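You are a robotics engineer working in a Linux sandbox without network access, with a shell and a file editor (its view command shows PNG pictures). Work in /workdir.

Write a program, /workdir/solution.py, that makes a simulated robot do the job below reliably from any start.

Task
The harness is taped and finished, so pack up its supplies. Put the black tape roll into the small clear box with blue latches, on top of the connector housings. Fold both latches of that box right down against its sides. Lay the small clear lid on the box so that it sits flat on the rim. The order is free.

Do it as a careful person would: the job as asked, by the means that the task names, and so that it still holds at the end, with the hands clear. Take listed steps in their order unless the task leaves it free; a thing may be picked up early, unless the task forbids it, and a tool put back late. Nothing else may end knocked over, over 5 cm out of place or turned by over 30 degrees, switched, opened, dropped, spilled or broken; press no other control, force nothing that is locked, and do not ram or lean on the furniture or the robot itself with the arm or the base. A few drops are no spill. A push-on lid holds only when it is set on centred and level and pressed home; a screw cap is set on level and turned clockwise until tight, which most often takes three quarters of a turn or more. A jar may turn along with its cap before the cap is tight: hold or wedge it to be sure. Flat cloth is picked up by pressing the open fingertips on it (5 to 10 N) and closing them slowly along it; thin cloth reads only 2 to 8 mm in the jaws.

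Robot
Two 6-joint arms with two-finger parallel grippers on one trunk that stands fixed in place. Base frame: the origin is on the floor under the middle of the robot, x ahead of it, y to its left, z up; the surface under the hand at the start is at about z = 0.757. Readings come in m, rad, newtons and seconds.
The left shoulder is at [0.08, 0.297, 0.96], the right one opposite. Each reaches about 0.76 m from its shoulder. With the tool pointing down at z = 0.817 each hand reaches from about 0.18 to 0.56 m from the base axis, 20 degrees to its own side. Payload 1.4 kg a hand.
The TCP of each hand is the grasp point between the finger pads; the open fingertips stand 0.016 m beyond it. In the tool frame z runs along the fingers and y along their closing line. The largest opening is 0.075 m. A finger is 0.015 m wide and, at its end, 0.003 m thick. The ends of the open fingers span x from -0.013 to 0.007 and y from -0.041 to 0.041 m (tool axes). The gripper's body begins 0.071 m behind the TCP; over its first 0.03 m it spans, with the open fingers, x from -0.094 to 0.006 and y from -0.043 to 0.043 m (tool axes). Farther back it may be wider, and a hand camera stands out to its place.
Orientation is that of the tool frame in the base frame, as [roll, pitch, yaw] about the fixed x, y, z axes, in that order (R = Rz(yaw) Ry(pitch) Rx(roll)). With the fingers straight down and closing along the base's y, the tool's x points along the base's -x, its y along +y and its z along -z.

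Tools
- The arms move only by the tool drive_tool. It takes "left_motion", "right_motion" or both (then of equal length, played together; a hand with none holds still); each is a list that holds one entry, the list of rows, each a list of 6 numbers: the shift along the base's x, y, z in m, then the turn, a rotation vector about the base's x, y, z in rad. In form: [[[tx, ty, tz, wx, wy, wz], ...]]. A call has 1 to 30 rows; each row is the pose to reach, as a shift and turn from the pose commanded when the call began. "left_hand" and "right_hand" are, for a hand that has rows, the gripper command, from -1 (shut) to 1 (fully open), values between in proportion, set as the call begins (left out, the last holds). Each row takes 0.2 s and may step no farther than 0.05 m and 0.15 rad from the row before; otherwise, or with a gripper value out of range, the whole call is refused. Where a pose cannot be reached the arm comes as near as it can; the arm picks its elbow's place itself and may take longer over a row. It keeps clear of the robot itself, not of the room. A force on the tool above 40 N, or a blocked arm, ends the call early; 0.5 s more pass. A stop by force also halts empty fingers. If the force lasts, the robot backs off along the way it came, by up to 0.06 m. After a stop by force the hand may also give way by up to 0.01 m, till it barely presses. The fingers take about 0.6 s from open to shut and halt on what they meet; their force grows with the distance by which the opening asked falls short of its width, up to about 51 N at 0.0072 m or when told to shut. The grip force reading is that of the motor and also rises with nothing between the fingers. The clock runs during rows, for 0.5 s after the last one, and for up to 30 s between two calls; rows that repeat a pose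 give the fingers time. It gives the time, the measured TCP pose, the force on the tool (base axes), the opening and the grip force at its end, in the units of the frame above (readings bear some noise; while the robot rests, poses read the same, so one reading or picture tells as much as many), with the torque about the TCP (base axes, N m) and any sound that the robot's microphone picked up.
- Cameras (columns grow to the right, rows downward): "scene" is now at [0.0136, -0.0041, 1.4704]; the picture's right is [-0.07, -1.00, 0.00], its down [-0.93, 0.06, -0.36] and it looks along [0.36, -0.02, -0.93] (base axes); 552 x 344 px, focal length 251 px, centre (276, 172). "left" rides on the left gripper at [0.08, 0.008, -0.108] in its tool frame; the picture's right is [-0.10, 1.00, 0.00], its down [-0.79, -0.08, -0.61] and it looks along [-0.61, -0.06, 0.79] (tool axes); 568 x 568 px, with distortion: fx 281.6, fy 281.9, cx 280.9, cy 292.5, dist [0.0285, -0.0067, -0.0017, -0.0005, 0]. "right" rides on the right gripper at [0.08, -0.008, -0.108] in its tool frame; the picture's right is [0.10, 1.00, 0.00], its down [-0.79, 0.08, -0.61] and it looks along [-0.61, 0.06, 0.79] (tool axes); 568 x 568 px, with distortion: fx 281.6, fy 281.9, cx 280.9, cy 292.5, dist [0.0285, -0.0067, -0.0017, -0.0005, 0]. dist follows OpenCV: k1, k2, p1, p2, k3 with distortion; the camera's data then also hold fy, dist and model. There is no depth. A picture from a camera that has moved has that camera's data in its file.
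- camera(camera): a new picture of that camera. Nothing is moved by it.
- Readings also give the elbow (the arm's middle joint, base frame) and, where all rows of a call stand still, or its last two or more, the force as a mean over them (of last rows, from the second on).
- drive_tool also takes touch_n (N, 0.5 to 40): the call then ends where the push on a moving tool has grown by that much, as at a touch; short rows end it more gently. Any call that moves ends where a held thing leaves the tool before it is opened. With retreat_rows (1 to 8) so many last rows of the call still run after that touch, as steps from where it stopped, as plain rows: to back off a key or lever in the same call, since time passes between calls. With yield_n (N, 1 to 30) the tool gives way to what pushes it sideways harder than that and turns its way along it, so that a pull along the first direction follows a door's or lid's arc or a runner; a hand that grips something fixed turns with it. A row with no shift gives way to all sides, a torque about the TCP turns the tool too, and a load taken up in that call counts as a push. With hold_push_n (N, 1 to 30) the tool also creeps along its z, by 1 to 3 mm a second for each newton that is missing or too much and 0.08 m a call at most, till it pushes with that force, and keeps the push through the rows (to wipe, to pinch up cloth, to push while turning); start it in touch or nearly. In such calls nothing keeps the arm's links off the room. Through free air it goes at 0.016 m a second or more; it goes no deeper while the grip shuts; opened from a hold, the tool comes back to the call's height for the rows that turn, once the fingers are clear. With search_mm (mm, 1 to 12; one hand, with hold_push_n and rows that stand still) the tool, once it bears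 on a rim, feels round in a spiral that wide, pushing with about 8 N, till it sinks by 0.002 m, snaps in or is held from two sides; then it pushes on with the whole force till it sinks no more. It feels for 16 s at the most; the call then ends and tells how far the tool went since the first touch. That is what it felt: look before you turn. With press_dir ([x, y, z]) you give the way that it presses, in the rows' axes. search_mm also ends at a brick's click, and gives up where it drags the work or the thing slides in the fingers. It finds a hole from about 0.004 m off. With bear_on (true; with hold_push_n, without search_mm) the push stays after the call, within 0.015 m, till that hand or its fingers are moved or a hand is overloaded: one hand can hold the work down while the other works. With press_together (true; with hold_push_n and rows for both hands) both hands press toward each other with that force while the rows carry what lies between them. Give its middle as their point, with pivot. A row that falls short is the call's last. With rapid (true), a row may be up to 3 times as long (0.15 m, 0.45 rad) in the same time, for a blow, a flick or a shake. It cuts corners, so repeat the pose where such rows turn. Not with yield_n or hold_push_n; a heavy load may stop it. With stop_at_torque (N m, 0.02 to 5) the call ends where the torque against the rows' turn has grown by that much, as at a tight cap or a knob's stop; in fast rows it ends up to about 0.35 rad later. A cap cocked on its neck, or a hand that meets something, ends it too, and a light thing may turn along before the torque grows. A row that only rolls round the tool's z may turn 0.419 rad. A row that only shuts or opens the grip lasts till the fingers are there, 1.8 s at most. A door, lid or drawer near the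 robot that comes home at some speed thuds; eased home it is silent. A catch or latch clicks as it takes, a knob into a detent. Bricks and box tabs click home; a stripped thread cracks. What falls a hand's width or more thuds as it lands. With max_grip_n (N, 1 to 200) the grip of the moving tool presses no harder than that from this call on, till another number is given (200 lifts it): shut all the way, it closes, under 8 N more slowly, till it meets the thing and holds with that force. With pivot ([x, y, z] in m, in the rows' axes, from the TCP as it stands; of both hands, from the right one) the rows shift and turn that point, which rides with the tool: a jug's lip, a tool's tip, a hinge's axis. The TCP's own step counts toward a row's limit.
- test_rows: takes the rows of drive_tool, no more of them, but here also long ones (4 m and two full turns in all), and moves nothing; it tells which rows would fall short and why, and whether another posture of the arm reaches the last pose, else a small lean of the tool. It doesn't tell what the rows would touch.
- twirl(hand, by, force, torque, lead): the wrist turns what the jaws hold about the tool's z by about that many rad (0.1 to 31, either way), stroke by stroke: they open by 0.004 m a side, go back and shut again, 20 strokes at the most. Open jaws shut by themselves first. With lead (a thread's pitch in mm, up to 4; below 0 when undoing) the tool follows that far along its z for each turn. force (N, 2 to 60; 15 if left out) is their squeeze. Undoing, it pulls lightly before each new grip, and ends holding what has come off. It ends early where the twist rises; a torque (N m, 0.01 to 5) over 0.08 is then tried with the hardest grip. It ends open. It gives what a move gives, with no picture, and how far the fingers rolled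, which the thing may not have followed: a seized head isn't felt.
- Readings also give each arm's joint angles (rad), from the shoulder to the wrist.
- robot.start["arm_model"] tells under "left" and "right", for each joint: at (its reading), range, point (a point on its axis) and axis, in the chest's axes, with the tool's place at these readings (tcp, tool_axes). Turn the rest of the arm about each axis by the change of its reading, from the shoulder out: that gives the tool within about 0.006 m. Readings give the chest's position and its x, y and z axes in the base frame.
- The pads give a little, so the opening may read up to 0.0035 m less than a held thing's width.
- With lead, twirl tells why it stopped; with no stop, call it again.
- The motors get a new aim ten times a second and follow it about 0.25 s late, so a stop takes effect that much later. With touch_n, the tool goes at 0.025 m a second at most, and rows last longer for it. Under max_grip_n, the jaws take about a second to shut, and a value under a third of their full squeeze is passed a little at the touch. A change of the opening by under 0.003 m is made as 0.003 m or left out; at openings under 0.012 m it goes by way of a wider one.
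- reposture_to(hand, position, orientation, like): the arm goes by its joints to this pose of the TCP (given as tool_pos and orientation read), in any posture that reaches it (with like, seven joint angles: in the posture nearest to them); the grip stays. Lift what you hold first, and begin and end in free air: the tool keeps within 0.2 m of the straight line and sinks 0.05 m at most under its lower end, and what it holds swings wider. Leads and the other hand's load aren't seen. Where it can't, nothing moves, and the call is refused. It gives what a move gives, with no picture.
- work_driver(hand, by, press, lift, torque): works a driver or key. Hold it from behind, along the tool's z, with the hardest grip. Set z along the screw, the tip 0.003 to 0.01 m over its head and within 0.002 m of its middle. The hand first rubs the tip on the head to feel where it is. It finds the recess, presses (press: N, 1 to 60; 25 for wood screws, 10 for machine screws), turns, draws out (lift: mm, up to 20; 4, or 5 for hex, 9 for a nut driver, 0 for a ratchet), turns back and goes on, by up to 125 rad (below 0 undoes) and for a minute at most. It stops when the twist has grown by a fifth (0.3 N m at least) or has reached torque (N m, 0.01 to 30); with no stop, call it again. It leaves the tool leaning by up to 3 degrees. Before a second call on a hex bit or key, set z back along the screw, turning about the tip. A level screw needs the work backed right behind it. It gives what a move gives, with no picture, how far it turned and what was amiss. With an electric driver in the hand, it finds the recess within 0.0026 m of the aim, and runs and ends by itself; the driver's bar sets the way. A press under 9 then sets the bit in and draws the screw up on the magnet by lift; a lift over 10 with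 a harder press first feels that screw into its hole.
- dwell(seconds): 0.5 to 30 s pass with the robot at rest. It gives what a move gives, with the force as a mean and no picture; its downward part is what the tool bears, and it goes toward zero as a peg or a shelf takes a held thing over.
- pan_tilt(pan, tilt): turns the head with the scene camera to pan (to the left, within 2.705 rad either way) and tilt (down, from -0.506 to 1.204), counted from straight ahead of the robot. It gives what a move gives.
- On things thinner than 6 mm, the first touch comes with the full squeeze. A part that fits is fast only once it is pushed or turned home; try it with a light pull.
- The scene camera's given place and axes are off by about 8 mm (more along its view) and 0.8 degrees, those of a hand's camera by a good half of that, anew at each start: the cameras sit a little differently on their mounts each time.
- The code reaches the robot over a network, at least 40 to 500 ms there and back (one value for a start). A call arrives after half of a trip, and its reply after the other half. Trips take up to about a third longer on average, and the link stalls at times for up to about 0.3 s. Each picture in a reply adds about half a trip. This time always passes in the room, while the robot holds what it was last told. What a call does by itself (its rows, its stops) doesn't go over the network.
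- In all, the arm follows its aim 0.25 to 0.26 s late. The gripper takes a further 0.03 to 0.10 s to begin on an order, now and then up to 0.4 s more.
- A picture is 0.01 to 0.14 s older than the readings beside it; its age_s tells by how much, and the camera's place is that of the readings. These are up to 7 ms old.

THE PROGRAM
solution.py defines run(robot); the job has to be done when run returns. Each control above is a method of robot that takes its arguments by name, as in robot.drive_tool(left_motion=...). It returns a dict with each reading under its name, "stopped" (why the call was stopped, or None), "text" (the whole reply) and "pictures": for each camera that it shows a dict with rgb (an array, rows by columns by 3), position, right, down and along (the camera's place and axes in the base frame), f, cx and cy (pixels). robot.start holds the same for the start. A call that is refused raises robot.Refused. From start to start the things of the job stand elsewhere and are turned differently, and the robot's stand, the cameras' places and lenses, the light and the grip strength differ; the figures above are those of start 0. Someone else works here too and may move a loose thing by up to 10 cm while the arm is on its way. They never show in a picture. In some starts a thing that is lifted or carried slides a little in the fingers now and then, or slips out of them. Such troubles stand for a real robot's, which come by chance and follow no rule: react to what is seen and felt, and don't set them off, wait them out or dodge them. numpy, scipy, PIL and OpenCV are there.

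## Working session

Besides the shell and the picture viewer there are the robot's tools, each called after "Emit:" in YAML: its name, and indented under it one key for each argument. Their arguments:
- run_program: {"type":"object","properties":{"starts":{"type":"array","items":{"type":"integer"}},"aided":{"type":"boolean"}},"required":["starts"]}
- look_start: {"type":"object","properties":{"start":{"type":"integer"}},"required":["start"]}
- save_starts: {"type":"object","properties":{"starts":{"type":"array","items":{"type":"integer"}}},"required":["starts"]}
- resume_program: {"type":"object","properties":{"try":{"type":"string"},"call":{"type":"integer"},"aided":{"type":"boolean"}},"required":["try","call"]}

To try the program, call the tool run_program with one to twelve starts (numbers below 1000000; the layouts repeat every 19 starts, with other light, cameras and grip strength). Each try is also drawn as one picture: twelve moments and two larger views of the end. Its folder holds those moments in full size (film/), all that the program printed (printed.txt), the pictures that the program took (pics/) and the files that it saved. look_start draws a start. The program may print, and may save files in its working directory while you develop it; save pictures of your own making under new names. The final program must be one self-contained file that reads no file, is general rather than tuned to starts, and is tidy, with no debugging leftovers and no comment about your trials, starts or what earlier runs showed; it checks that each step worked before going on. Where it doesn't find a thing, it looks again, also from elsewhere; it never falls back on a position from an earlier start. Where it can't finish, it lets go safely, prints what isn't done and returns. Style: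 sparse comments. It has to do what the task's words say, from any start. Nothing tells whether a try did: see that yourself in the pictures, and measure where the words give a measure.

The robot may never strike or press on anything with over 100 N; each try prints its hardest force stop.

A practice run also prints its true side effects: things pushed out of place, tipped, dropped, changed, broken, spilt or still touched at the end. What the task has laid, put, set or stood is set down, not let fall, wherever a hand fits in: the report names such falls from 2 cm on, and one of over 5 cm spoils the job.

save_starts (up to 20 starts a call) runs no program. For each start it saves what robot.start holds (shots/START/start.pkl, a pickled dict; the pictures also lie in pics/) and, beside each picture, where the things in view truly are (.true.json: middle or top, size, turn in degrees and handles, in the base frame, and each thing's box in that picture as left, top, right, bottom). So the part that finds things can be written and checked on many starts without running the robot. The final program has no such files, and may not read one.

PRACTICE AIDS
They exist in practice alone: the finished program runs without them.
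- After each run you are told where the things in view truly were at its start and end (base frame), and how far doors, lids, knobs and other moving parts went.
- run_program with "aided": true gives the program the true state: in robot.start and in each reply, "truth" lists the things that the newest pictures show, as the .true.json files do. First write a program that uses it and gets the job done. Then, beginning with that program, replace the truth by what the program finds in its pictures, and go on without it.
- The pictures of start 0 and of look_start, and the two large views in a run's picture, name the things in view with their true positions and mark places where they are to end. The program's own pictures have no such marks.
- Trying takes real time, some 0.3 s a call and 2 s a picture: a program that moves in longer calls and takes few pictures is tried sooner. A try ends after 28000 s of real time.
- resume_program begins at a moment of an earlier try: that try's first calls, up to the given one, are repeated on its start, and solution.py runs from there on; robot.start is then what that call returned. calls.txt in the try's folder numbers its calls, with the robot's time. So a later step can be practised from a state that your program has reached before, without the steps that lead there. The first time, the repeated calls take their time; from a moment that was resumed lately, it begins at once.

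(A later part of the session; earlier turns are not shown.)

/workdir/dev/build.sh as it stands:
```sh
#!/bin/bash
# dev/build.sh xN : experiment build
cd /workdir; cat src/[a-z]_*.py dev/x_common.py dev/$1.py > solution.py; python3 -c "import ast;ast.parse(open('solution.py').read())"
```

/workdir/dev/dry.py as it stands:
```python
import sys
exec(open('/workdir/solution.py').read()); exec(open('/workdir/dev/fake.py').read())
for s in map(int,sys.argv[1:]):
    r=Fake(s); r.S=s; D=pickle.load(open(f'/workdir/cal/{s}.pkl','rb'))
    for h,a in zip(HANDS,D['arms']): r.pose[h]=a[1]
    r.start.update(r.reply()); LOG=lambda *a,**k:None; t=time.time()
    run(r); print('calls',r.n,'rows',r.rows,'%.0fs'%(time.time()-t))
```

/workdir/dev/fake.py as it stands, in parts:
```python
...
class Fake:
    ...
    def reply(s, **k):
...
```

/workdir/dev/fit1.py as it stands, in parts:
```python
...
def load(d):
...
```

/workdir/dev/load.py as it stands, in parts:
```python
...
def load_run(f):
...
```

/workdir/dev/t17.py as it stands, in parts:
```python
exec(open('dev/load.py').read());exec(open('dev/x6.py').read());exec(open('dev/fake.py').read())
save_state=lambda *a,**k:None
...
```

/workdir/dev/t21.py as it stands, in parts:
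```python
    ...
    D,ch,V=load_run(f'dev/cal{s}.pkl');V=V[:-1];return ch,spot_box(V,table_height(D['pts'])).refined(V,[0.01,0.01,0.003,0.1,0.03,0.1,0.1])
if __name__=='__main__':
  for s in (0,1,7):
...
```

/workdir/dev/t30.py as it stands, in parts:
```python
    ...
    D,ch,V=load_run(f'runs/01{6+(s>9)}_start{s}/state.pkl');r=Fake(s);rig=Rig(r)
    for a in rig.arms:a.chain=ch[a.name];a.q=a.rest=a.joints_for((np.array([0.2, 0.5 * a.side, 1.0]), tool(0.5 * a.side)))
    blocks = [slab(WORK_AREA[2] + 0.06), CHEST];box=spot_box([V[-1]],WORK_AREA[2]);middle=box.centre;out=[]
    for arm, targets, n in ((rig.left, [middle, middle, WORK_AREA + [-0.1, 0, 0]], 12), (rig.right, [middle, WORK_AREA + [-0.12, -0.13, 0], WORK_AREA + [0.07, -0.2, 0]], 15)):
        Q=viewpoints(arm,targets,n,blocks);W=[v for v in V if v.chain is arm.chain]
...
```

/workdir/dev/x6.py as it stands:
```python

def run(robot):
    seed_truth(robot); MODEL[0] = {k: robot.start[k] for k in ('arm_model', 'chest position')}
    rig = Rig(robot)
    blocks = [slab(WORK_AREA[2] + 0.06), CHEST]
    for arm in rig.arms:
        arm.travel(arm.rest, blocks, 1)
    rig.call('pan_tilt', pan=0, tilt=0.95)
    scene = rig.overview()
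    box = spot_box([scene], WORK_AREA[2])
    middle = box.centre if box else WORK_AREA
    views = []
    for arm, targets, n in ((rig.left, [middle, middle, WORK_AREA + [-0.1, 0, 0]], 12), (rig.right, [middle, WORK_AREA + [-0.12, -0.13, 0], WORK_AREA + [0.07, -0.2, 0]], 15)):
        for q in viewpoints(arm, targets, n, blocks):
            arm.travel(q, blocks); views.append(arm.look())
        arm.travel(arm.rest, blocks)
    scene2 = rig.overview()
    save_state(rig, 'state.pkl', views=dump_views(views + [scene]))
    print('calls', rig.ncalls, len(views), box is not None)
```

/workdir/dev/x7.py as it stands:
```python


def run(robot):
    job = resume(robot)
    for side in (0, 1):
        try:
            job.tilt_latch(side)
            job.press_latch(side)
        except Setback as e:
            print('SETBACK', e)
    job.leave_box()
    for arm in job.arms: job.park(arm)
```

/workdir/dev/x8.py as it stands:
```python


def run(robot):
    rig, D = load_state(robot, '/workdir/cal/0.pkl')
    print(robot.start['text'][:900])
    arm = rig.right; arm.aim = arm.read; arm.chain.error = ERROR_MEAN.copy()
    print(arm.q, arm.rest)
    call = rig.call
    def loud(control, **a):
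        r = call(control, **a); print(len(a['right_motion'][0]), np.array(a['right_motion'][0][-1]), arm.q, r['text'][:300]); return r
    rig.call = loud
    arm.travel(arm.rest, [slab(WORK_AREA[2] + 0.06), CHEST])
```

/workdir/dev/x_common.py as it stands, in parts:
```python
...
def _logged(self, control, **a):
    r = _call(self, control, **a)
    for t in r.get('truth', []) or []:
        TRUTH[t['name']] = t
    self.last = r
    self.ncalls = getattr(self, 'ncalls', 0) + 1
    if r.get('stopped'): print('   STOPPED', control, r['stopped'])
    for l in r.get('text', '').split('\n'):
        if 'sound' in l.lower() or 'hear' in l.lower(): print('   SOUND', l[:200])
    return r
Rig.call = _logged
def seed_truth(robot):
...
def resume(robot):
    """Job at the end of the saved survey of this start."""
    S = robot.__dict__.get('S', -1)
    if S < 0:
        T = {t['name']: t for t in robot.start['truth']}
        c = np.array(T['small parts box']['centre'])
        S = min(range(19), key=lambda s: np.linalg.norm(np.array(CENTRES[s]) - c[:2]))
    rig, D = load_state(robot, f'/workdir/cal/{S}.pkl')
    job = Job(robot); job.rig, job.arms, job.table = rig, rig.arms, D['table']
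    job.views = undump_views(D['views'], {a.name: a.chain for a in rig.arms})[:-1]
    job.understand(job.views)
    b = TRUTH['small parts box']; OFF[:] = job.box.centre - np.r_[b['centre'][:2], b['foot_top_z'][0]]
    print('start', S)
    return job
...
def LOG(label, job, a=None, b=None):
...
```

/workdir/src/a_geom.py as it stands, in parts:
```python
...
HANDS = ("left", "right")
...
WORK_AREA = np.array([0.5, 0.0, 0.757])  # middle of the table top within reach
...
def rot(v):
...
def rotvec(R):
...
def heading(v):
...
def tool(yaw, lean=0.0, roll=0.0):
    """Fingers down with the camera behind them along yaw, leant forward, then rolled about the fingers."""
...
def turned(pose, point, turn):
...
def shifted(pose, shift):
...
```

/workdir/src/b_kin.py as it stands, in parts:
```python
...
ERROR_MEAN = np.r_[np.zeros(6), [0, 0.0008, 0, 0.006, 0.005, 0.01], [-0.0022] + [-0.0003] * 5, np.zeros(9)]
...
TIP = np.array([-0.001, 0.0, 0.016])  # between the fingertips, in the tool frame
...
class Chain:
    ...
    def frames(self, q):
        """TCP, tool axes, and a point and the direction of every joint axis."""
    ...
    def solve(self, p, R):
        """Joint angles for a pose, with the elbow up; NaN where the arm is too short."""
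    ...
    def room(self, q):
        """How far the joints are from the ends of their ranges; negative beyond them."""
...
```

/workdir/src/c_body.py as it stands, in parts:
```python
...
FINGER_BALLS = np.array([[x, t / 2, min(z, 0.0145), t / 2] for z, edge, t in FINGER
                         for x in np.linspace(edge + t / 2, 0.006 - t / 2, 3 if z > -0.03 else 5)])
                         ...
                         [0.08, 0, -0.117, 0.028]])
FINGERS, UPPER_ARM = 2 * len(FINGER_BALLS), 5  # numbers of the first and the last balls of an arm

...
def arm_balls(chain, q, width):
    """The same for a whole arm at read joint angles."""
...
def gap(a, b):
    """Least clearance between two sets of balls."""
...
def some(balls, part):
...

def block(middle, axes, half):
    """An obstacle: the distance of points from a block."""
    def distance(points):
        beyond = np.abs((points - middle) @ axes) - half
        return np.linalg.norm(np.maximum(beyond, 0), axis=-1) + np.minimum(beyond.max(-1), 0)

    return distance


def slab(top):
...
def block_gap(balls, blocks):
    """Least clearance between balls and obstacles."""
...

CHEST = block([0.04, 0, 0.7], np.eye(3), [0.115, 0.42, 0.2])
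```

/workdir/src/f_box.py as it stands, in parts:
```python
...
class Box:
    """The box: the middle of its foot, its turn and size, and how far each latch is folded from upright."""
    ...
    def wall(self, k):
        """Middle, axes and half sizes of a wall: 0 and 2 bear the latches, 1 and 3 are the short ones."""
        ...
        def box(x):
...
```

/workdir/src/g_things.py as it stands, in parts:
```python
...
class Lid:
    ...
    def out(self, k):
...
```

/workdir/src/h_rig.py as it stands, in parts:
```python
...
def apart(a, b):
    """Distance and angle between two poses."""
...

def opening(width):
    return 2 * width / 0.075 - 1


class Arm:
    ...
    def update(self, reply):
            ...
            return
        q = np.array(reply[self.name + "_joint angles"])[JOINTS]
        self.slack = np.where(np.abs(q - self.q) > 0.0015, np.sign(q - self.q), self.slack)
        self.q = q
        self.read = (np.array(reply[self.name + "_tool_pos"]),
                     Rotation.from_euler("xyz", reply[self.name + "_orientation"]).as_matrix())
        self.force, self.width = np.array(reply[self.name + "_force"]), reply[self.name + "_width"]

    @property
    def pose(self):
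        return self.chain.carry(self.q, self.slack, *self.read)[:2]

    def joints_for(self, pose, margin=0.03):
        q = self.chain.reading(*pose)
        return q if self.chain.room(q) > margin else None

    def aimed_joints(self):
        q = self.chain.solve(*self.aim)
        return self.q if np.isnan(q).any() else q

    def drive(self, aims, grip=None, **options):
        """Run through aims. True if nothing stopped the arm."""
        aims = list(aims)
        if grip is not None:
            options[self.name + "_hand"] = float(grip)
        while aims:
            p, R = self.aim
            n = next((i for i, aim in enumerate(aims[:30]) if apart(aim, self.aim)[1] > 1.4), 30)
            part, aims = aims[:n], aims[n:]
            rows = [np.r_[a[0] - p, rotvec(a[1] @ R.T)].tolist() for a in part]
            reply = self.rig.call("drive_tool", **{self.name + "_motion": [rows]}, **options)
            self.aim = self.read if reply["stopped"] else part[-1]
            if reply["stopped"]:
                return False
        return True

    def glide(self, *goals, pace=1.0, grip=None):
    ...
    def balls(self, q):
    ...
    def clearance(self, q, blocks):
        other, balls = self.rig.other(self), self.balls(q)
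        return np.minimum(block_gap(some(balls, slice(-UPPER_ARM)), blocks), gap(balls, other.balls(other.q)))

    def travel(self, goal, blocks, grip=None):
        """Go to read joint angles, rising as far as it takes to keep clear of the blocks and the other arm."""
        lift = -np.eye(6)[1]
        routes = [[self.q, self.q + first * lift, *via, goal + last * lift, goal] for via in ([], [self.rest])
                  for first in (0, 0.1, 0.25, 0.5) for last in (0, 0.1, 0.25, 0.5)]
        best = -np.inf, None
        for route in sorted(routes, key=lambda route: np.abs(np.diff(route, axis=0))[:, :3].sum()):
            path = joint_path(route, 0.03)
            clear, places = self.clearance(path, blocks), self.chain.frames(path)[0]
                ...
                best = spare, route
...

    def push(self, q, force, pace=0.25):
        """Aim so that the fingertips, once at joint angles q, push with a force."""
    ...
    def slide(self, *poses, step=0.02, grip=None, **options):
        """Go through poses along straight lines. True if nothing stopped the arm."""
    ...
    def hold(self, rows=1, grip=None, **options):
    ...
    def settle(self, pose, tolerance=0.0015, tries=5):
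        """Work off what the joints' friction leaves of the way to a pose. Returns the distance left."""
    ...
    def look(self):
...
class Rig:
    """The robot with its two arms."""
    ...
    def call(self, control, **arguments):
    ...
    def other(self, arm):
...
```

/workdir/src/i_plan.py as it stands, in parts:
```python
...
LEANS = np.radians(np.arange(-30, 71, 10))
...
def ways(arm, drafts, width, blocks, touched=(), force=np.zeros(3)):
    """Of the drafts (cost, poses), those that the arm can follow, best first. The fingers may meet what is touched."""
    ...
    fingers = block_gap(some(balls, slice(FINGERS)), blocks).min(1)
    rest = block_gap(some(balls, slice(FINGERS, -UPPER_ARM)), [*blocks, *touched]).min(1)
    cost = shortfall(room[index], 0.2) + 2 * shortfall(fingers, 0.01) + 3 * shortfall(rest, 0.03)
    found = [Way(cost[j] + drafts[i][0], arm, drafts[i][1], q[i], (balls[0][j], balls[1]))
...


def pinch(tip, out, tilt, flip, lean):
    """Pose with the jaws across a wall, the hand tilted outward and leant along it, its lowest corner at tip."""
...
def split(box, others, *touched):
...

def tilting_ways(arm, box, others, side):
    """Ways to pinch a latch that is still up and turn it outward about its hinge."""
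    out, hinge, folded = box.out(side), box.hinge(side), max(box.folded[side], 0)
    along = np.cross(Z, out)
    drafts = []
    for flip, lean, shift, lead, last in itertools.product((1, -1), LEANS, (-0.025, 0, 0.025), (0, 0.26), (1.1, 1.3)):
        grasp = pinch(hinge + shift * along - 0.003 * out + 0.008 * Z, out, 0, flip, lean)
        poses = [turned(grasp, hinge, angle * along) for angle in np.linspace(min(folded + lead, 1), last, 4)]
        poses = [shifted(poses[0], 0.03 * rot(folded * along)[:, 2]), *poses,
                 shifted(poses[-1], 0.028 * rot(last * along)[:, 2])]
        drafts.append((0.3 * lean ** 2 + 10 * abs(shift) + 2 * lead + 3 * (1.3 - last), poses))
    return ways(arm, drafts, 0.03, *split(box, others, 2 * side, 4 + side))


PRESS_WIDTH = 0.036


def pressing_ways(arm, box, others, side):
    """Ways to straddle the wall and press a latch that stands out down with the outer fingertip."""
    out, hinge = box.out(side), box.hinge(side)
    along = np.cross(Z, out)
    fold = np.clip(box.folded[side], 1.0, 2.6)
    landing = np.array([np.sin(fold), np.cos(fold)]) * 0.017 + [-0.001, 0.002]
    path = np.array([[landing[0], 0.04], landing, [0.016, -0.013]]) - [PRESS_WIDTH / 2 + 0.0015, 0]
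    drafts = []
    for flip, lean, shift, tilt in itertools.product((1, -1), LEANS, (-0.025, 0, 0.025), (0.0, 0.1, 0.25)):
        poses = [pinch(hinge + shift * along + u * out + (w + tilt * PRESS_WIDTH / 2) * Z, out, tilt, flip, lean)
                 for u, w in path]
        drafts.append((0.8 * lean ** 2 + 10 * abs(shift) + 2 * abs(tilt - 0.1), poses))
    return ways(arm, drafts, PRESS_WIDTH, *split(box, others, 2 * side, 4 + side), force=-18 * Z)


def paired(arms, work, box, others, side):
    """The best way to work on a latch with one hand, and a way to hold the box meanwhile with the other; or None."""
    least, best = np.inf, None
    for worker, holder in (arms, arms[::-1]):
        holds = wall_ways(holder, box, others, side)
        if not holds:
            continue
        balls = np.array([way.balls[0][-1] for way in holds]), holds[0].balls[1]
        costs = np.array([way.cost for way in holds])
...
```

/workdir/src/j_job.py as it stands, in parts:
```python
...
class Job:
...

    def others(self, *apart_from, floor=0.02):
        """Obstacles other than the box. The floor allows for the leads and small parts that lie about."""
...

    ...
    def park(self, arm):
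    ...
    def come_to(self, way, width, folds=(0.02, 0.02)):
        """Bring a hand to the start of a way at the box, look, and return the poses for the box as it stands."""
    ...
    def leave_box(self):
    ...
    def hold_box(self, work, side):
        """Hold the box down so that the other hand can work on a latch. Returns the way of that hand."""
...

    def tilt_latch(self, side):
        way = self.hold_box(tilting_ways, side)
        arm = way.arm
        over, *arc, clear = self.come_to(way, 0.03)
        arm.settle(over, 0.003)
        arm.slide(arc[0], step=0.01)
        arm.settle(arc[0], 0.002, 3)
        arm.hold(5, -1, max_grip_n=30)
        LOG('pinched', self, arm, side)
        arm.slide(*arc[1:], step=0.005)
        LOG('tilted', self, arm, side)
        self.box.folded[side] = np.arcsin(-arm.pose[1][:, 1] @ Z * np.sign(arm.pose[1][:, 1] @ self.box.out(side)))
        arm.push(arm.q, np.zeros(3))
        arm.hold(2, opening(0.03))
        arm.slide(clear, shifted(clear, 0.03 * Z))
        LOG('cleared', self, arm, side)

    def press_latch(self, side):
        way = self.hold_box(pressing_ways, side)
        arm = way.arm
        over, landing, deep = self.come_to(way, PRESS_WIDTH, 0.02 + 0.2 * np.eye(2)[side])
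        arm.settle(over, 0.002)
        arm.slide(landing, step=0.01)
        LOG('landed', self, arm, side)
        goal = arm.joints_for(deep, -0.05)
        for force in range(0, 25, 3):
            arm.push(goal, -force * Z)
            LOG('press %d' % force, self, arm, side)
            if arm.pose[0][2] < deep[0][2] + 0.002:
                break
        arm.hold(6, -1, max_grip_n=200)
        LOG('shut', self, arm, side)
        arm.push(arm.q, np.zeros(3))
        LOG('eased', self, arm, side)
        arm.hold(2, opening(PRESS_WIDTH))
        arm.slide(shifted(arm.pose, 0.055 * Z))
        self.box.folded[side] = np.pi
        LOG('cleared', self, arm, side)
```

```bash
cd /workdir && python3 - <<'E'
s=open('dev/x_common.py').read()
old=s[s.index("    for l in r.get('text', '').split('\\n'):"):s.index("    return r\nRig.call")]
s=s.replace(old,'''    for l in r.get('text', '').split('\\n'):
        if l.strip() and not l.startswith(('left_', 'right_', 'time', 'chest', 'head pan', 'left joints allow', 'right joints allow')) and control != 'camera': print('   TEXT', self.ncalls, l[:260])
''')
open('dev/x_common.py','w').write(s)
s=open('dev/x6.py').read()
s=s.replace("arm.travel(q, blocks); views.append(arm.look())","arm.travel(q, blocks); print(rig.ncalls, q.round(2), np.array(apart(arm.aim, arm.read)).round(3)) if arm is rig.right else 0")
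s=s[:s.index("    scene2")]
open('dev/x8.py','w').write(s)
E
dev/build.sh x8
```

```text
(no output)
```

Emit:
run_program:
  starts: [0]
  aided: true

```text
start 0: the program ran to its end; ended at 118 s after 38 calls; force stops 0; side effects: none; picture: runs/021_start0/film.png
truly, at the start (base frame, m): left latch of the small parts box middle [0.498, 0.196, 0.821], turned to 180.0 degrees (shut 0.0, open 180.0); right latch of the small parts box middle [0.424, 0.094, 0.821], turned to 180.0 degrees (shut 0.0, open 180.0); insulating tape middle [0.48, -0.212, 0.766], turned 19.0 degrees; small parts box middle [0.461, 0.145, 0.785], turned -126.0 degrees; small box lid middle [0.388, -0.03, 0.767], turned 120.0 degrees; small box rim top [0.461, 0.145, 0.812], turned -126.0 degrees; connector housing middle [0.423, 0.172, 0.766], turned 141.0 degrees; connector housing middle [0.406, 0.147, 0.766], turned 162.0 degrees; connector housing middle [0.441, 0.197, 0.766], turned -125.0 degrees; connector housing middle [0.448, 0.154, 0.766], turned -107.0 degrees; connector housing middle [0.43, 0.13, 0.766], turned -27.0 degrees; connector housing middle [0.466, 0.179, 0.766], turned 123.0 degrees; connector housing middle [0.473, 0.136, 0.766], turned -126.0 degrees; connector housing middle [0.455, 0.112, 0.766], turned -17.0 degrees; connector housing middle [0.491, 0.161, 0.766], turned 32.0 degrees; small black harness plug middle [0.504, 0.304, 0.76], turned 137.0 degrees
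truly, at the end (base frame, m): left latch of the small parts box middle [0.498, 0.196, 0.821], turned to 180.0 degrees (shut 0.0, open 180.0); right latch of the small parts box middle [0.424, 0.094, 0.821], turned to 180.0 degrees (shut 0.0, open 180.0); insulating tape middle [0.48, -0.212, 0.766], turned 19.0 degrees; small parts box middle [0.461, 0.145, 0.785], turned -126.0 degrees; small box lid middle [0.388, -0.03, 0.767], turned 120.0 degrees; small box rim top [0.461, 0.145, 0.812], turned -126.0 degrees; grey lead terminal farther from the olive bench middle [0.535, -0.168, 0.759], turned 171.0 degrees; tester power switch middle [0.648, -0.207, 0.834], turned to -22.0 degrees (shut -22.0, open 22.0); test button middle [0.683, -0.173, 0.823], slid to -0.0 (shut 0.0, open 0.004); grey lead middle [0.61, -0.058, 0.758]; tub of small plug housings middle [0.686, -0.435, 0.781], turned -130.0 degrees; connector housing middle [0.48, 0.094, 0.766], turned -149.0 degrees; connector housing middle [0.455, 0.112, 0.766], turned -17.0 degrees; connector housing middle [0.498, 0.118, 0.766], turned -57.0 degrees; connector housing middle [0.43, 0.13, 0.766], turned -27.0 degrees; connector housing middle [0.473, 0.136, 0.766], turned -126.0 degrees
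truly, parts that move: left latch of the small parts box turns from 0 (shut) to 180 (open) degrees: 180 at the start, 180 to 180 on the way, 180 at the end; right latch of the small parts box turns from 0 (shut) to 180 (open) degrees: 180 at the start, 180 to 180 on the way, 180 at the end; tester power switch turns from -22 (shut) to 22 (open) degrees: -22 at the start, -22 to -22 on the way, -22 at the end; test button slides from 0 (shut) to 4 (open) mm: -0 at the start, -0 to -0 on the way, -0 at the end
   TEXT 6 left hand out of reach, approached as far as the arm can: row 4 (row 4: the arm would meet the robot's body; short by 0.011 m and 0.035 rad)
20 [-0.3  -0.51  2.22  1.19  1.24 -1.22] [0.003 0.014]
21 [ 0.41  0.12  2.06  0.47  1.89 -0.74] [0.005 0.004]
22 [ 0.57  0.24  1.87  1.03  1.57 -1.3 ] [0.003 0.009]
23 [-0.11  0.37  1.75  0.55  1.22 -1.9 ] [0.007 0.009]
24 [ 0.72  0.62  1.14  0.84  1.32 -1.66] [0.004 0.014]
26 [ 0.4   0.72  1.12  1.43  1.58 -0.53] [0.002 0.012]
27 [ 0.91  0.59  1.34  0.74  1.72 -0.14] [0.005 0.017]
28 [ 0.3  -0.    2.16  0.6   1.47 -0.14] [0.003 0.01 ]
29 [ 0.8  -0.62  2.39  1.01  1.79 -0.73] [0.003 0.015]
   TEXT 30 right hand out of reach, approached as far as the arm can: row 9 (row 9: the arm would meet the robot's body; short by 0.001 m and 0.14 rad)
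   TEXT 31 right hand out of reach, approached as far as the arm can: row 1 (row 1: the arm would meet the robot's body; short by 0.003 m and 0.105 rad)
31 [ 0.31 -0.79  2.43  0.91  1.59  0.57] [0.019 0.978]
32 [1.12 0.07 1.89 0.61 1.72 0.96] [0.02  0.973]
33 [ 0.72 -0.47  2.53  0.55  1.84  1.45] [0.019 0.976]
34 [0.42 0.39 1.63 0.84 1.75 1.79] [0.018 0.973]
35 [0.08 0.51 1.4  0.79 1.34 0.78] [0.024 0.961]
   TEXT 36 right hand out of reach, approached as far as the arm can: row 19 (row 19: joint 4 at its end (1 is at the shoulder); short by 0.011 m and 0.017 rad)
36 [1.07 0.94 0.48 1.35 1.67 1.33] [0.159 1.18 ]
   TEXT 37 right hand out of reach, approached as far as the arm can: row 17 (row 17: joint 4 at its end (1 is at the shoulder); short by 0.021 m and 0.035 rad)
```

```bash
cd /workdir && cat > dev/x8.py <<'E'


def run(robot):
    rig = Rig(robot)
    for arm in rig.arms: arm.travel(arm.rest, [slab(WORK_AREA[2] + 0.06), CHEST], 1)
    rig.call('pan_tilt', pan=0, tilt=0.95)
    arm = rig.right; rng = np.random.default_rng(0); out = []
    q0 = arm.joints_for((np.array([0.42, -0.15, 0.92]), tool(0.4, 0.2)))
    arm.travel(q0, [slab(WORK_AREA[2] + 0.06), CHEST])
    while len(out) < 260:
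        p = np.array([rng.uniform(0.1, 0.36), rng.uniform(-0.45, 0.2), rng.uniform(0.77, 1.05)])
        R = tool(heading(p - arm.chain.points[0]) + rng.uniform(-0.8, 0.8), rng.uniform(-0.5, 1.0), rng.uniform(-2, 2))
        q = arm.chain.solve(p, R)
        if not arm.chain.room(q) > 0.03: continue
        Q = np.linspace(arm.aimed_joints(), q, 31)[1:]
        P, RR = arm.chain.frames(Q)[:2]
        rows = [np.r_[a - arm.aim[0], rotvec(b @ arm.aim[1].T)].tolist() for a, b in zip(P, RR)]
        try: r = robot.test_rows(right_motion=[rows])
        except robot.Refused as e: print(e); continue
        out.append((Q, r['text']))
        if len(out) < 4: print(list(r), r['text'][:700])
    pickle.dump(out, open('tests.pkl', 'wb'))
E
dev/build.sh x8
```

```text
(no output)
```

Emit:
run_program:
  starts: [0]
  aided: true

```text
start 0: the program ran to its end; ended at 95 s after 264 calls; force stops 0; side effects: none; picture: runs/022_start0/film.png
truly, at the start (base frame, m): left latch of the small parts box middle [0.498, 0.196, 0.821], turned to 180.0 degrees (shut 0.0, open 180.0); right latch of the small parts box middle [0.424, 0.094, 0.821], turned to 180.0 degrees (shut 0.0, open 180.0); insulating tape middle [0.48, -0.212, 0.766], turned 19.0 degrees; small parts box middle [0.461, 0.145, 0.785], turned -126.0 degrees; small box lid middle [0.388, -0.03, 0.767], turned 120.0 degrees; small box rim top [0.461, 0.145, 0.812], turned -126.0 degrees; connector housing middle [0.423, 0.172, 0.766], turned 141.0 degrees; connector housing middle [0.406, 0.147, 0.766], turned 162.0 degrees; connector housing middle [0.441, 0.197, 0.766], turned -125.0 degrees; connector housing middle [0.448, 0.154, 0.766], turned -107.0 degrees; connector housing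 middle [0.43, 0.13, 0.766], turned -27.0 degrees; connector housing middle [0.466, 0.179, 0.766], turned 123.0 degrees; connector housing middle [0.473, 0.136, 0.766], turned -126.0 degrees; connector housing middle [0.455, 0.112, 0.766], turned -17.0 degrees; connector housing middle [0.491, 0.161, 0.766], turned 32.0 degrees; small black harness plug middle [0.504, 0.304, 0.76], turned 137.0 degrees
truly, at the end (base frame, m): left latch of the small parts box middle [0.498, 0.196, 0.821], turned to 180.0 degrees (shut 0.0, open 180.0); right latch of the small parts box middle [0.424, 0.094, 0.821], turned to 180.0 degrees (shut 0.0, open 180.0); insulating tape middle [0.48, -0.212, 0.766], turned 19.0 degrees; small parts box middle [0.461, 0.145, 0.785], turned -126.0 degrees; small box lid middle [0.388, -0.03, 0.767], turned 120.0 degrees; small box rim top [0.461, 0.145, 0.812], turned -126.0 degrees; grey lead terminal farther from the olive bench middle [0.535, -0.168, 0.759], turned 171.0 degrees; tester power switch middle [0.648, -0.207, 0.834], turned to -22.0 degrees (shut -22.0, open 22.0); grey lead middle [0.61, -0.058, 0.758]; test button middle [0.683, -0.173, 0.823], slid to -0.0 (shut 0.0, open 0.004); connector housing middle [0.48, 0.094, 0.766], turned -149.0 degrees; connector housing middle [0.455, 0.112, 0.766], turned -17.0 degrees; connector housing middle [0.498, 0.118, 0.766], turned -57.0 degrees; connector housing middle [0.43, 0.13, 0.766], turned -27.0 degrees; connector housing middle [0.473, 0.136, 0.766], turned -126.0 degrees; connector housing middle [0.406, 0.147, 0.766], turned 162.0 degrees
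truly, parts that move: left latch of the small parts box turns from 0 (shut) to 180 (open) degrees: 180 at the start, 180 to 180 on the way, 180 at the end; right latch of the small parts box turns from 0 (shut) to 180 (open) degrees: 180 at the start, 180 to 180 on the way, 180 at the end; tester power switch turns from -22 (shut) to 22 (open) degrees: -22 at the start, -22 to -22 on the way, -22 at the end; test button slides from 0 (shut) to 4 (open) mm: -0 at the start, -0 to -0 on the way, -0 at the end
['stopped', 'text', 'every row is in reach', 'truth', 'pictures'] every row is in reach
['stopped', 'text', 'every row is in reach', 'truth', 'pictures'] every row is in reach
['stopped', 'text', 'every row is in reach', 'truth', 'pictures'] every row is in reach
```

```bash
cd /workdir && export OMP_NUM_THREADS=1 && cat > dev/t31.py <<'E'
exec(open('dev/load.py').read());import re
np.set_printoptions(precision=0)
D,ch,V=load_run('runs/016_start0/state.pkl');c=ch['right'];c.error=ERROR_MEAN*0
T=pickle.load(open('runs/022_start0/tests.pkl','rb'))
print(c.points[:2]*1000);print(*[t for _,t in T if 'every' not in t][:2],sep='\n')
def post(x,y,r,top):
    return lambda P: np.hypot(np.maximum(np.hypot(P[...,0]-x,P[...,1]-y)-r,0),np.maximum(P[...,2]-top,0))
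def feats(q):
    b=arm_balls(c,q,0.075);hand=some(b,slice(-UPPER_ARM-7));up=some(b,slice(-UPPER_ARM,None))
    return np.array([block_gap(hand,[CHEST]),gap(hand,up),block_gap(hand,[post(*c.points[0][:2],0.04,1.0)]),block_gap(hand,[post(0,0,0.04,1.5)])])*1000
F=[];G=[]
for Q,t in T:
    m=re.search(r'row (\d+)',t) if 'every' not in t else None
    if m:
        i=int(m[1])-1
        if 'body' in t: F.append(feats(Q[i]))
        else: print(t[:160])
    else:i=30
    if i>0:G.append(feats(Q[:i]).min(1))
F=np.array(F);G=np.array(G);print(len(F),len(G))
print('free minima',np.percentile(G,[0,2,10],axis=0))
print(F[np.argsort(-F.min(1))][:22].T)
pickle.dump((F,G),open('/tmp/fg.pkl','wb'))
E
python3 dev/t31.py
```

```text
[[  60. -300.  919.]
 [  75. -286.  960.]]
right hand would fall short: row 30 (row 30: the arm would meet the robot's body; short by 0.006 m and 0.035 rad; no clear posture reaches the last pose from here; it does with the tool turned by [-0.122, 0.209, 0.105] rad about the base axes)
right hand would fall short: row 30 (row 30: the arm would meet the robot's body; short by 0.013 m and 0.07 rad; no clear posture reaches the last pose from here; it does with the tool turned by [-0.07, 0.244, 0.017] rad about the base axes)
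right hand would fall short: row 29, 30 (row 29: joint 4 at its end (1 is at the shoulder); short by 0.005 m and 2.461 rad; another posture of the arm reaches t
63 260
free minima [[-50. -24.  -4. -46.]
 [-33.  -9.   8. -15.]
 [-13.  17.  39.  43.]]
[[ 12.   7.   7.   6.   4.   3.   3.   2.   2.   1.   0.  -1.  -1.  -2.  -2.  -3.  -3.  -4.  -4.  -4.  -5.  -8.]
 [196.  54. 116. 128.  33.  30.  39.  88. 150. 128. 133.   2.  74. 142. 102. 112.  66. 170.  78.  -5.  80.  22.]
 [391.  81. 168. 201.  51.  58.  75.  93. 198. 172. 203.  25. 103. 215. 150. 151. 114. 244. 108.  24.  57.  41.]
 [189. 172. 147. 128. 219. 147. 148. 107.  38.  94.  53.  70. 138.  77.  35.  50. 124.  29. 126.  88. 290. 142.]]
```

```bash
cd /workdir && export OMP_NUM_THREADS=1 && cat >> dev/t31.py <<'E'
print('---');print(feats(np.linspace([0.8,-0.62,2.39,1.01,1.79,-0.73],[0.31,-0.79,2.43,0.91,1.59,0.57],12)))
print(F[np.argsort(-F[:,0])][:24].T)
E
python3 dev/t31.py | sed -n '/---/,$p'
```

```text
---
[[ 48.  46.  45.  46.  48.  52.  58.  65.  74.  83.  82.  82.]
 [ 50.  39.  24.  11.  -1.  -9. -13. -12.  -8.   1.  12.  26.]
 [ 65.  49.  34.  20.   8.  -1.  -6.  -7.  -4.   5.  17.  30.]
 [165. 171. 179. 189. 194. 198. 203. 207. 207. 194. 182. 172.]]
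[[ 58.  52.  52.  50.  48.  39.  34.  18.  18.  12.  12.   9.   7.   7.   6.   6.   4.   3.   3.   2.   2.   1.   0.  -1.]
 [-17. -13. -25. 148. -26. -12.  -9. -18. -24. -16. 196. -16.  54. 116. 148. 128.  33.  30.  39.  88. 150. 128. 133.   2.]
 [  7.  -7.  11. 228.  37.  -2.   4.  10.   4.   9. 391.  10.  81. 168. 190. 201.  51.  58.  75.  93. 198. 172. 203.  25.]
 [206. 152. 150. -42. 230. 290. 204.  98. 254. 296. 189. 282. 172. 147. -46. 128. 219. 147. 148. 107.  38.  94.  53.  70.]]
```

```bash
cd /workdir && export OMP_NUM_THREADS=1 OPENBLAS_NUM_THREADS=1 && python3 - <<'E'
s=open('src/c_body.py').read()
s=s.replace("FINGERS, UPPER_ARM = 2 * len(FINGER_BALLS), 5  # numbers of the first and the last balls of an arm","FINGERS, FOREARM, UPPER_ARM = 2 * len(FINGER_BALLS), 7, 5  # numbers of balls")
s=s.replace('''def block(middle, axes, half):''','''def own_gap(balls):
    """Clearance between a hand and the upper arm that carries it."""
    return gap(some(balls, slice(-UPPER_ARM - FOREARM)), some(balls, slice(-UPPER_ARM, None)))


def block(middle, axes, half):''')
s=s.replace("CHEST = block([0.04, 0, 0.7], np.eye(3), [0.115, 0.42, 0.2])","CHEST = block([0.04, 0, 0.7], np.eye(3), [0.12, 0.42, 0.205])")
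open('src/c_body.py','w').write(s)

s=open('src/h_rig.py').read()
s=s.replace('''            self.aim = self.read if reply["stopped"] else part[-1]
            if reply["stopped"]:
                return False
        return True
''','''            self.aim = part[-1]
            if reply["stopped"] or ("out of reach" in reply["text"] and self.astray()):
                self.aim = self.read
                return False
        return True

    def astray(self):
        distance, angle = apart(self.aim, self.read)
        return distance > 0.018 or angle > 0.06
''')
s=s.replace('''        return np.minimum(block_gap(some(balls, slice(-UPPER_ARM)), blocks), gap(balls, other.balls(other.q)))''','''        return np.min([block_gap(some(balls, slice(-UPPER_ARM)), blocks), gap(balls, other.balls(other.q)),
                       own_gap(balls)], axis=0)''')
s=s.replace('''        lift = -np.eye(6)[1]
''','''        if self.astray():
            self.aim = self.read
        lift = -np.eye(6)[1]
''')
s=s.replace('''    def joints_for(self''','''    @property
    def tip(self):
        return tip_of(self.pose)

    def joints_for(self''')
s=s.replace('''def opening(width):''','''def tip_of(pose):
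    return pose[0] + pose[1] @ TIP


def opening(width):''')
open('src/h_rig.py','w').write(s)

s=open('src/i_plan.py').read()
s=s.replace("    rest = block_gap(some(balls, slice(FINGERS, -UPPER_ARM)), [*blocks, *touched]).min(1)\n","    rest = np.minimum(block_gap(some(balls, slice(FINGERS, -UPPER_ARM)), [*blocks, *touched]), own_gap(balls)).min(1)\n")
old=s[s.index("def tilting_ways"):s.index("def paired")]
new='''def tilting_ways(arm, box, others, side):
    """Ways to pinch a latch that is still up and turn it outward about its hinge."""
    out, hinge, folded = box.out(side), box.hinge(side), max(box.folded[side], 0)
    along = np.cross(Z, out)
    drafts = []
    for flip, lean, shift, last in itertools.product((1, -1), LEANS, (-0.025, 0, 0.025), (0.9, 1.05, 1.2)):
        grasp = pinch(hinge + shift * along - 0.003 * out + 0.008 * Z, out, 0, flip, lean)
        poses = [turned(grasp, hinge, angle * along) for angle in np.linspace(folded, last, 4)]
        poses = [shifted(poses[0], 0.03 * rot(folded * along)[:, 2]), *poses,
                 shifted(poses[-1], 0.028 * rot(last * along)[:, 2])]
        drafts.append((0.3 * lean ** 2 + 10 * abs(shift) + 3 * (1.2 - last), poses))
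    return ways(arm, drafts, 0.026, *split(box, others, 2 * side, 4 + side))


SWEEP_RADIUS, SWEEP_END, SQUEEZE_WIDTH = 0.018, 2.6, 0.058


def spoke(out, angle):
    """Direction from a hinge, at an angle outward from upright."""
    return np.sin(angle) * out + np.cos(angle) * Z


def sweeping_ways(arm, box, others, side):
    """Ways to push a latch that stands out round its hinge with the shut fingers."""
    out, hinge, folded = box.out(side), box.hinge(side), box.folded[side]
    along = np.cross(Z, out)
    drafts = []
    for flip, lean, shift, tilt in itertools.product((1, -1), LEANS, (-0.025, 0, 0.025), (0.3, 0.5, 0.7, 0.9)):
        hub = pinch(hinge + shift * along - 0.003 * spoke(out, tilt + np.pi / 2), out, tilt, flip, lean)
        poses = [shifted(hub, SWEEP_RADIUS * spoke(out, angle)) for angle in (folded - 0.75, 1.9, SWEEP_END)]
        poses = [shifted(poses[0], 0.02 * spoke(out, tilt)), *poses, shifted(poses[-1], 0.03 * spoke(out, tilt))]
        drafts.append((0.5 * lean ** 2 + 10 * abs(shift) + 2 * abs(tilt - 0.7), poses))
    return ways(arm, drafts, 0.0, *split(box, others, 2 * side, 4 + side), force=-16 * Z)


def squeezing_ways(arm, box, others, side):
    """Ways to squeeze a latch that hangs down against its wall."""
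    out, hinge = box.out(side), box.hinge(side)
    drafts = []
    for flip, lean, shift in itertools.product((1, -1), LEANS, (-0.025, 0, 0.025)):
        grasp = pinch(hinge + shift * np.cross(Z, out) - 0.003 * out - 0.014 * Z, out, 0.04, flip, lean)
        drafts.append((0.5 * lean ** 2 + 20 * abs(shift), [shifted(grasp, 0.04 * Z), grasp]))
    return ways(arm, drafts, SQUEEZE_WIDTH, *split(box, others, 2 * side, 4 + side))


'''
s=s.replace(old,new)
open('src/i_plan.py','w').write(s)

s=open('src/j_job.py').read()
s=s.replace("floor=0.02","floor=0.012")
old=s[s.index("    def tilt_latch"):]
new='''    def tilt_latch(self, side):
        way = self.hold_box(tilting_ways, side)
        arm = way.arm
        over, *arc, clear = self.come_to(way, 0.026)
        arm.settle(over, 0.003)
        arm.slide(arc[0], step=0.01)
        arm.settle(arc[0], 0.002, 3)
        arm.hold(5, -1, max_grip_n=30)
        LOG('pinched', self, arm, side)
        arm.slide(*arc[1:], step=0.005)
        LOG('tilted', self, arm, side)
        self.box.folded[side] = np.arcsin(-arm.pose[1][:, 1] @ Z * np.sign(arm.pose[1][:, 1] @ self.box.out(side)))
        arm.push(arm.q, np.zeros(3))
        arm.hold(2, opening(0.026))
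        arm.slide(clear, shifted(clear, 0.02 * Z))
        LOG('cleared', self, arm, side)

    def sweep_latch(self, side):
        way = self.hold_box(sweeping_ways, side)
        arm, holder = way.arm, self.holding.arm
        over, first, _, last, clear = self.come_to(way, 0, 0.02 + 0.2 * np.eye(2)[side])
        out, held_at = self.box.out(side), holder.tip
        hub = shifted(last, -SWEEP_RADIUS * spoke(out, SWEEP_END))
        arm.settle(over, 0.003)
        arm.slide(first, step=0.01)
        arm.settle(first, 0.002, 3)
        angle, force = self.box.folded[side] - 0.5, 0
        while angle < SWEEP_END - 0.15 and force < 22:
            dragged = (holder.tip - held_at) * [1, 1, 0]
            goal = shifted(hub, dragged + SWEEP_RADIUS * spoke(out, min(angle + 0.35, SWEEP_END)))
            arm.push(arm.joints_for(goal, -0.1), force * spoke(out, 0.75 * angle + 0.625 * np.pi))
            reached = arm.tip - tip_of(hub) - (holder.tip - held_at) * [1, 1, 0]
            angle, before = np.arctan2(reached @ out, reached[2]), angle
            LOG('press %d a %.0f r %.0f d %.0f' % (force, np.degrees(angle), 1e3 * np.hypot(reached @ out, reached[2]), 1e3 * dragged @ out), self, arm, side)
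            force += 2.5 * (angle < before + 0.12)
        self.box.folded[side] = angle + 0.1
        arm.push(arm.q, np.zeros(3))
        LOG('eased', self, arm, side)
        arm.slide(shifted(arm.pose, clear[0] - last[0]), shifted(clear, 0.03 * Z))
        LOG('cleared', self, arm, side)

    def squeeze_latch(self, side):
        self.leave_box()
        way = min((way for arm in self.arms for way in squeezing_ways(arm, self.box, self.others(), side)[:1]),
                  key=lambda way: way.cost + np.abs(way.q[0] - way.arm.q).max())
        arm = way.arm
        self.park(self.rig.other(arm))
        over, grasp = self.come_to(way, SQUEEZE_WIDTH, 0.02 + 0.2 * np.eye(2)[side])
        arm.settle(over, 0.003)
        arm.slide(grasp, step=0.01)
        arm.settle(grasp, 0.002, 3)
        LOG('landed', self, arm, side)
        arm.hold(7, -1, max_grip_n=200)
        LOG('shut', self, arm, side)
        arm.hold(2, opening(0.04))
        arm.slide(over)
        self.box.folded[side] = np.pi
        LOG('cleared', self, arm, side)
'''
s=s.replace(old,new)
open('src/j_job.py','w').write(s)
s=open('dev/x7.py').read().replace("job.press_latch(side)","job.sweep_latch(side)\n            job.squeeze_latch(side)");open('dev/x7.py','w').write(s)
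s=open('dev/x_common.py').read().replace("    job = Job(robot); job.rig","    for a in rig.arms:\n        if a.astray(): a.aim = a.read\n    job = Job(robot); job.rig");open('dev/x_common.py','w').write(s)
E
dev/build.sh x7; python3 dev/dry.py 0 2
cat > dev/t32.py <<'E'
exec(open('dev/load.py').read());exec(open('dev/fake.py').read())
def offline(s):
    r=Fake(s); r.S=s; D=pickle.load(open(f'/workdir/cal/{s}.pkl','rb'))
    for h,a in zip(HANDS,D['arms']): r.pose[h]=a[1]
    r.start.update(r.reply());return resume(r)
if __name__=='__main__':
  for s in map(int,sys.argv[1:]):
    job=offline(s);b=job.box;o=[]
    for side in (0,1):
        def B(f):
            x=Box(b.centre,b.yaw,b.scale,[0,0]);x.folded[side]=f;return x
        for w,f in ((tilting_ways,0),(sweeping_ways,1.0)):
            p=paired(job.arms,w,B(f),job.others(),side);o.append('%s%.1f+%.1f'%(p[0].arm.name[0],p[0].cost,p[1].cost) if p else 'NONE')
        o.append('/'.join('%.1f'%W[0].cost if W else '-' for W in [squeezing_ways(a,B(2.6),job.others(),side) for a in job.arms])+' (%.0f) |'%np.degrees(heading(b.out(side))))
    print(*o)
E
python3 dev/t32.py 0 1 2 3 4 5 6 7 8 9 | paste - - > /tmp/o1 & python3 dev/t32.py 10 11 12 13 14 15 16 17 18 | paste - - > /tmp/o2; wait; cat /tmp/o1 /tmp/o2
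```

```text
start 0
calls 132 rows 601 6s
start 2
calls 132 rows 638 5s
start 0	l0.3+0.2 l0.1+0.2 0.0/- (54) | l1.2+0.1 r0.0+0.0 0.0/0.4 (-126) |
start 1	r1.2+0.1 r0.2+0.1 0.0/0.2 (161) | NONE NONE 0.0/1.0 (-19) |
start 2	l0.3+0.2 l0.1+0.1 0.0/- (51) | l0.8+0.1 r0.0+0.0 0.0/0.0 (-129) |
start 3	r0.2+0.1 l0.1+0.1 0.0/0.1 (163) | NONE NONE -/1.0 (-17) |
start 4	l0.0+0.5 l0.0+0.0 0.0/0.2 (115) | r0.5+0.2 r0.1+0.0 0.1/0.1 (-65) |
start 5	l0.2+0.5 l0.1+0.0 0.1/- (58) | r0.4+0.5 r0.0+0.0 0.1/0.0 (-122) |
start 6	l0.4+0.0 l0.7+0.0 0.1/- (39) | r0.3+0.1 r0.0+0.0 0.1/0.0 (-141) |
start 7	r0.5+0.2 l0.1+0.1 -/0.1 (143) | NONE r1.8+0.2 -/0.2 (-37) |
start 8	l0.2+0.1 l0.1+0.1 0.0/0.1 (158) | NONE NONE -/0.6 (-22) |
start 9	l0.3+0.2 l0.1+0.0 0.1/0.6 (67) | r0.0+0.5 r0.0+0.0 0.1/0.0 (-113) |
start 10	l0.3+0.2 l0.0+0.0 0.0/- (67) | r0.1+0.6 r0.0+0.0 0.0/0.0 (-113) |
start 11	NONE l1.1+0.0 0.0/- (19) | r0.6+0.1 r0.1+0.1 0.0/0.0 (-161) |
start 12	l0.0+0.5 l0.0+0.0 0.0/0.1 (118) | r0.9+0.2 r0.1+0.0 0.5/0.1 (-62) |
start 13	l0.1+0.5 l0.1+0.2 0.0/- (67) | l0.5+0.7 r0.0+0.0 0.0/0.1 (-113) |
start 14	l0.9+0.5 l0.9+0.2 0.1/- (48) | l0.3+0.4 r0.0+0.0 0.1/- (-132) |
start 15	l1.0+0.2 l0.9+0.2 0.1/- (37) | l0.7+0.1 r0.1+0.1 0.0/0.0 (-143) |
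start 16	l0.0+0.5 l0.0+0.0 0.0/- (84) | r0.3+0.5 r0.0+0.0 0.0/0.1 (-96) |
start 17	l0.3+0.0 l0.2+0.0 0.0/- (37) | r0.5+0.2 r0.0+0.1 0.0/0.0 (-143) |
start 18	l0.3+0.2 l0.1+0.0 0.1/0.1 (66) | r0.0+0.6 r0.0+0.0 0.2/0.0 (-114) |
```

Emit:
resume_program:
  try: "016_start0"
  call: 69
  aided: true

```text
start 0: the program ran to its end; ended at 288 s after 86 calls; force stops 0; side effects: none; picture: runs/023_start0/film.png
truly, at the start (base frame, m): left latch of the small parts box middle [0.498, 0.196, 0.821], turned to 180.0 degrees (shut 0.0, open 180.0); right latch of the small parts box middle [0.424, 0.094, 0.821], turned to 180.0 degrees (shut 0.0, open 180.0); insulating tape middle [0.48, -0.212, 0.766], turned 19.0 degrees; small parts box middle [0.461, 0.145, 0.785], turned -126.0 degrees; small box lid middle [0.388, -0.03, 0.767], turned 120.0 degrees; small box rim top [0.461, 0.145, 0.812], turned -126.0 degrees; connector housing middle [0.423, 0.172, 0.766], turned 141.0 degrees; connector housing middle [0.406, 0.147, 0.766], turned 162.0 degrees; connector housing middle [0.441, 0.197, 0.766], turned -125.0 degrees; connector housing middle [0.448, 0.154, 0.766], turned -107.0 degrees; connector housing middle [0.43, 0.13, 0.766], turned -27.0 degrees; connector housing middle [0.466, 0.179, 0.766], turned 123.0 degrees; connector housing middle [0.473, 0.136, 0.766], turned -126.0 degrees; connector housing middle [0.455, 0.112, 0.766], turned -17.0 degrees; connector housing middle [0.491, 0.161, 0.766], turned 32.0 degrees; small black harness plug middle [0.504, 0.304, 0.76], turned 137.0 degrees
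truly, at the end (base frame, m): left latch of the small parts box middle [0.496, 0.203, 0.792], turned to -0.0 degrees (shut 0.0, open 180.0); right latch of the small parts box middle [0.415, 0.104, 0.821], turned to 180.0 degrees (shut 0.0, open 180.0); insulating tape middle [0.48, -0.212, 0.766], turned 19.0 degrees; small parts box middle [0.455, 0.152, 0.785], turned -129.0 degrees; small box lid middle [0.388, -0.03, 0.767], turned 120.0 degrees; small box rim top [0.455, 0.152, 0.812], turned -129.0 degrees; small black harness plug middle [0.504, 0.304, 0.76], turned 137.0 degrees; connector housing middle [0.439, 0.205, 0.766], turned -129.0 degrees
truly, parts that move: left latch of the small parts box turns from 0 (shut) to 180 (open) degrees: 180 at the start, -0 to 180 on the way, -0 at the end; right latch of the small parts box turns from 0 (shut) to 180 (open) degrees: 180 at the start, 180 to 180 on the way, 180 at the end; tester power switch turns from -22 (shut) to 22 (open) degrees: -22 at the start, -22 to -22 on the way, -22 at the end; test button slides from 0 (shut) to 4 (open) mm: -0 at the start, -0 to -0 on the way, -0 at the end
 box [0.458, 0.148] -128.0 tilt 0
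cleared  l tip 33 34 w 25.7 F [ 3.  2. -3.] | folds [66.  0.] box [0.458, 0.148] -128.0 tilt 0
come_to  err 0 -0 mm -0.3 deg -> err -0 -2 mm 0.8 deg folds [67.  1.] true [66.  0.] agree [(3022, 3677), (4020, 5787)]
press 0 a 43 r 20 d -0 l tip 14 19 w 0.0 F [-5. -1.  0.] | folds [66.  0.] box [0.457, 0.148] -128.0 tilt 0
press 2 a 57 r 20 d -0 l tip 17 16 w 0.0 F [-7. -3.  2.] | folds [66.  0.] box [0.457, 0.148] -128.0 tilt 0
press 2 a 57 r 20 d -0 l tip 17 15 w 0.0 F [-6. -3.  3.] | folds [66.  0.] box [0.457, 0.148] -128.0 tilt 0
press 5 a 61 r 20 d -0 l tip 18 14 w 0.0 F [ 0. -1.  6.] | folds [66.  0.] box [0.457, 0.148] -128.0 tilt 0
press 7 a 66 r 20 d -0 l tip 18 13 w 0.0 F [-7. -4.  8.] | folds [67.  0.] box [0.457, 0.148] -128.0 tilt 0
press 10 a 94 r 24 d -0 l tip 24 3 w 0.0 F [-3. -3.  8.] | folds [96.  0.] box [0.457, 0.148] -128.0 tilt 0
press 10 a 121 r 26 d -0 l tip 22 -9 w 0.0 F [1. 1. 8.] | folds [125.   0.] box [0.457, 0.148] -128.0 tilt 0
press 10 a 137 r 24 d -0 l tip 16 -13 w 0.0 F [-3.  3.  7.] | folds [136.   0.] box [0.457, 0.148] -128.0 tilt 0
press 10 a 146 r 23 d -0 l tip 13 -15 w 0.0 F [8. 6. 8.] | folds [146.   0.] box [0.457, 0.148] -128.0 tilt 0
eased    l tip 13 -13 w 0.0 F [-4. -1.  1.] | folds [146.   0.] box [0.457, 0.148] -128.0 tilt 0
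cleared  l tip 28 43 w 0.0 F [ 8.  2. -1.] | folds [146.   0.] box [0.457, 0.148] -128.0 tilt 0
left     r  w 23.6 F [ 1. -1. -2.] | folds [146.   0.] box [0.456, 0.148] -128.0 tilt 0
come_to  err 2 -2 mm 0.8 deg -> err 1 -0 mm 0.4 deg folds [145.  -1.] true [146.   0.] agree [(4540, 5352), (4429, 6338)]
landed   l tip -4 -15 w 58.0 F [ 2. -0.  1.] | folds [146.   0.] box [0.456, 0.148] -128.0 tilt 0
shut     l tip -3 -18 w 12.7 F [ 0. -0.  1.] | folds [180.   0.] box [0.457, 0.15] -127.0 tilt 0
cleared  l tip -3 24 w 39.7 F [ 1. -0. -2.] | folds [180.   0.] box [0.457, 0.15] -127.0 tilt 0
come_to  err 0 -2 mm -0.6 deg -> err -1 2 mm -0.6 deg folds [179.   2.] true [180.   0.] agree [(3429, 4735), (12416, 13621)]
took     r  w 2.5 F [3. 2. 3.] | folds [180.   0.] box [0.457, 0.152] -128.0 tilt 1
held     r  w 2.5 F [6. 2. 9.] | folds [180.   0.] box [0.455, 0.152] -129.0 tilt 0
   TEXT 79 left hand out of reach, approached as far as the arm can: row 22 (row 22: the arm would meet the other arm; short by 0.022 m and 0.052 rad)
SETBACK the left arm was stopped on its way
left     r  w 23.6 F [ 5.  4. -2.] | folds [180.   0.] box [0.455, 0.152] -129.0 tilt 0
```

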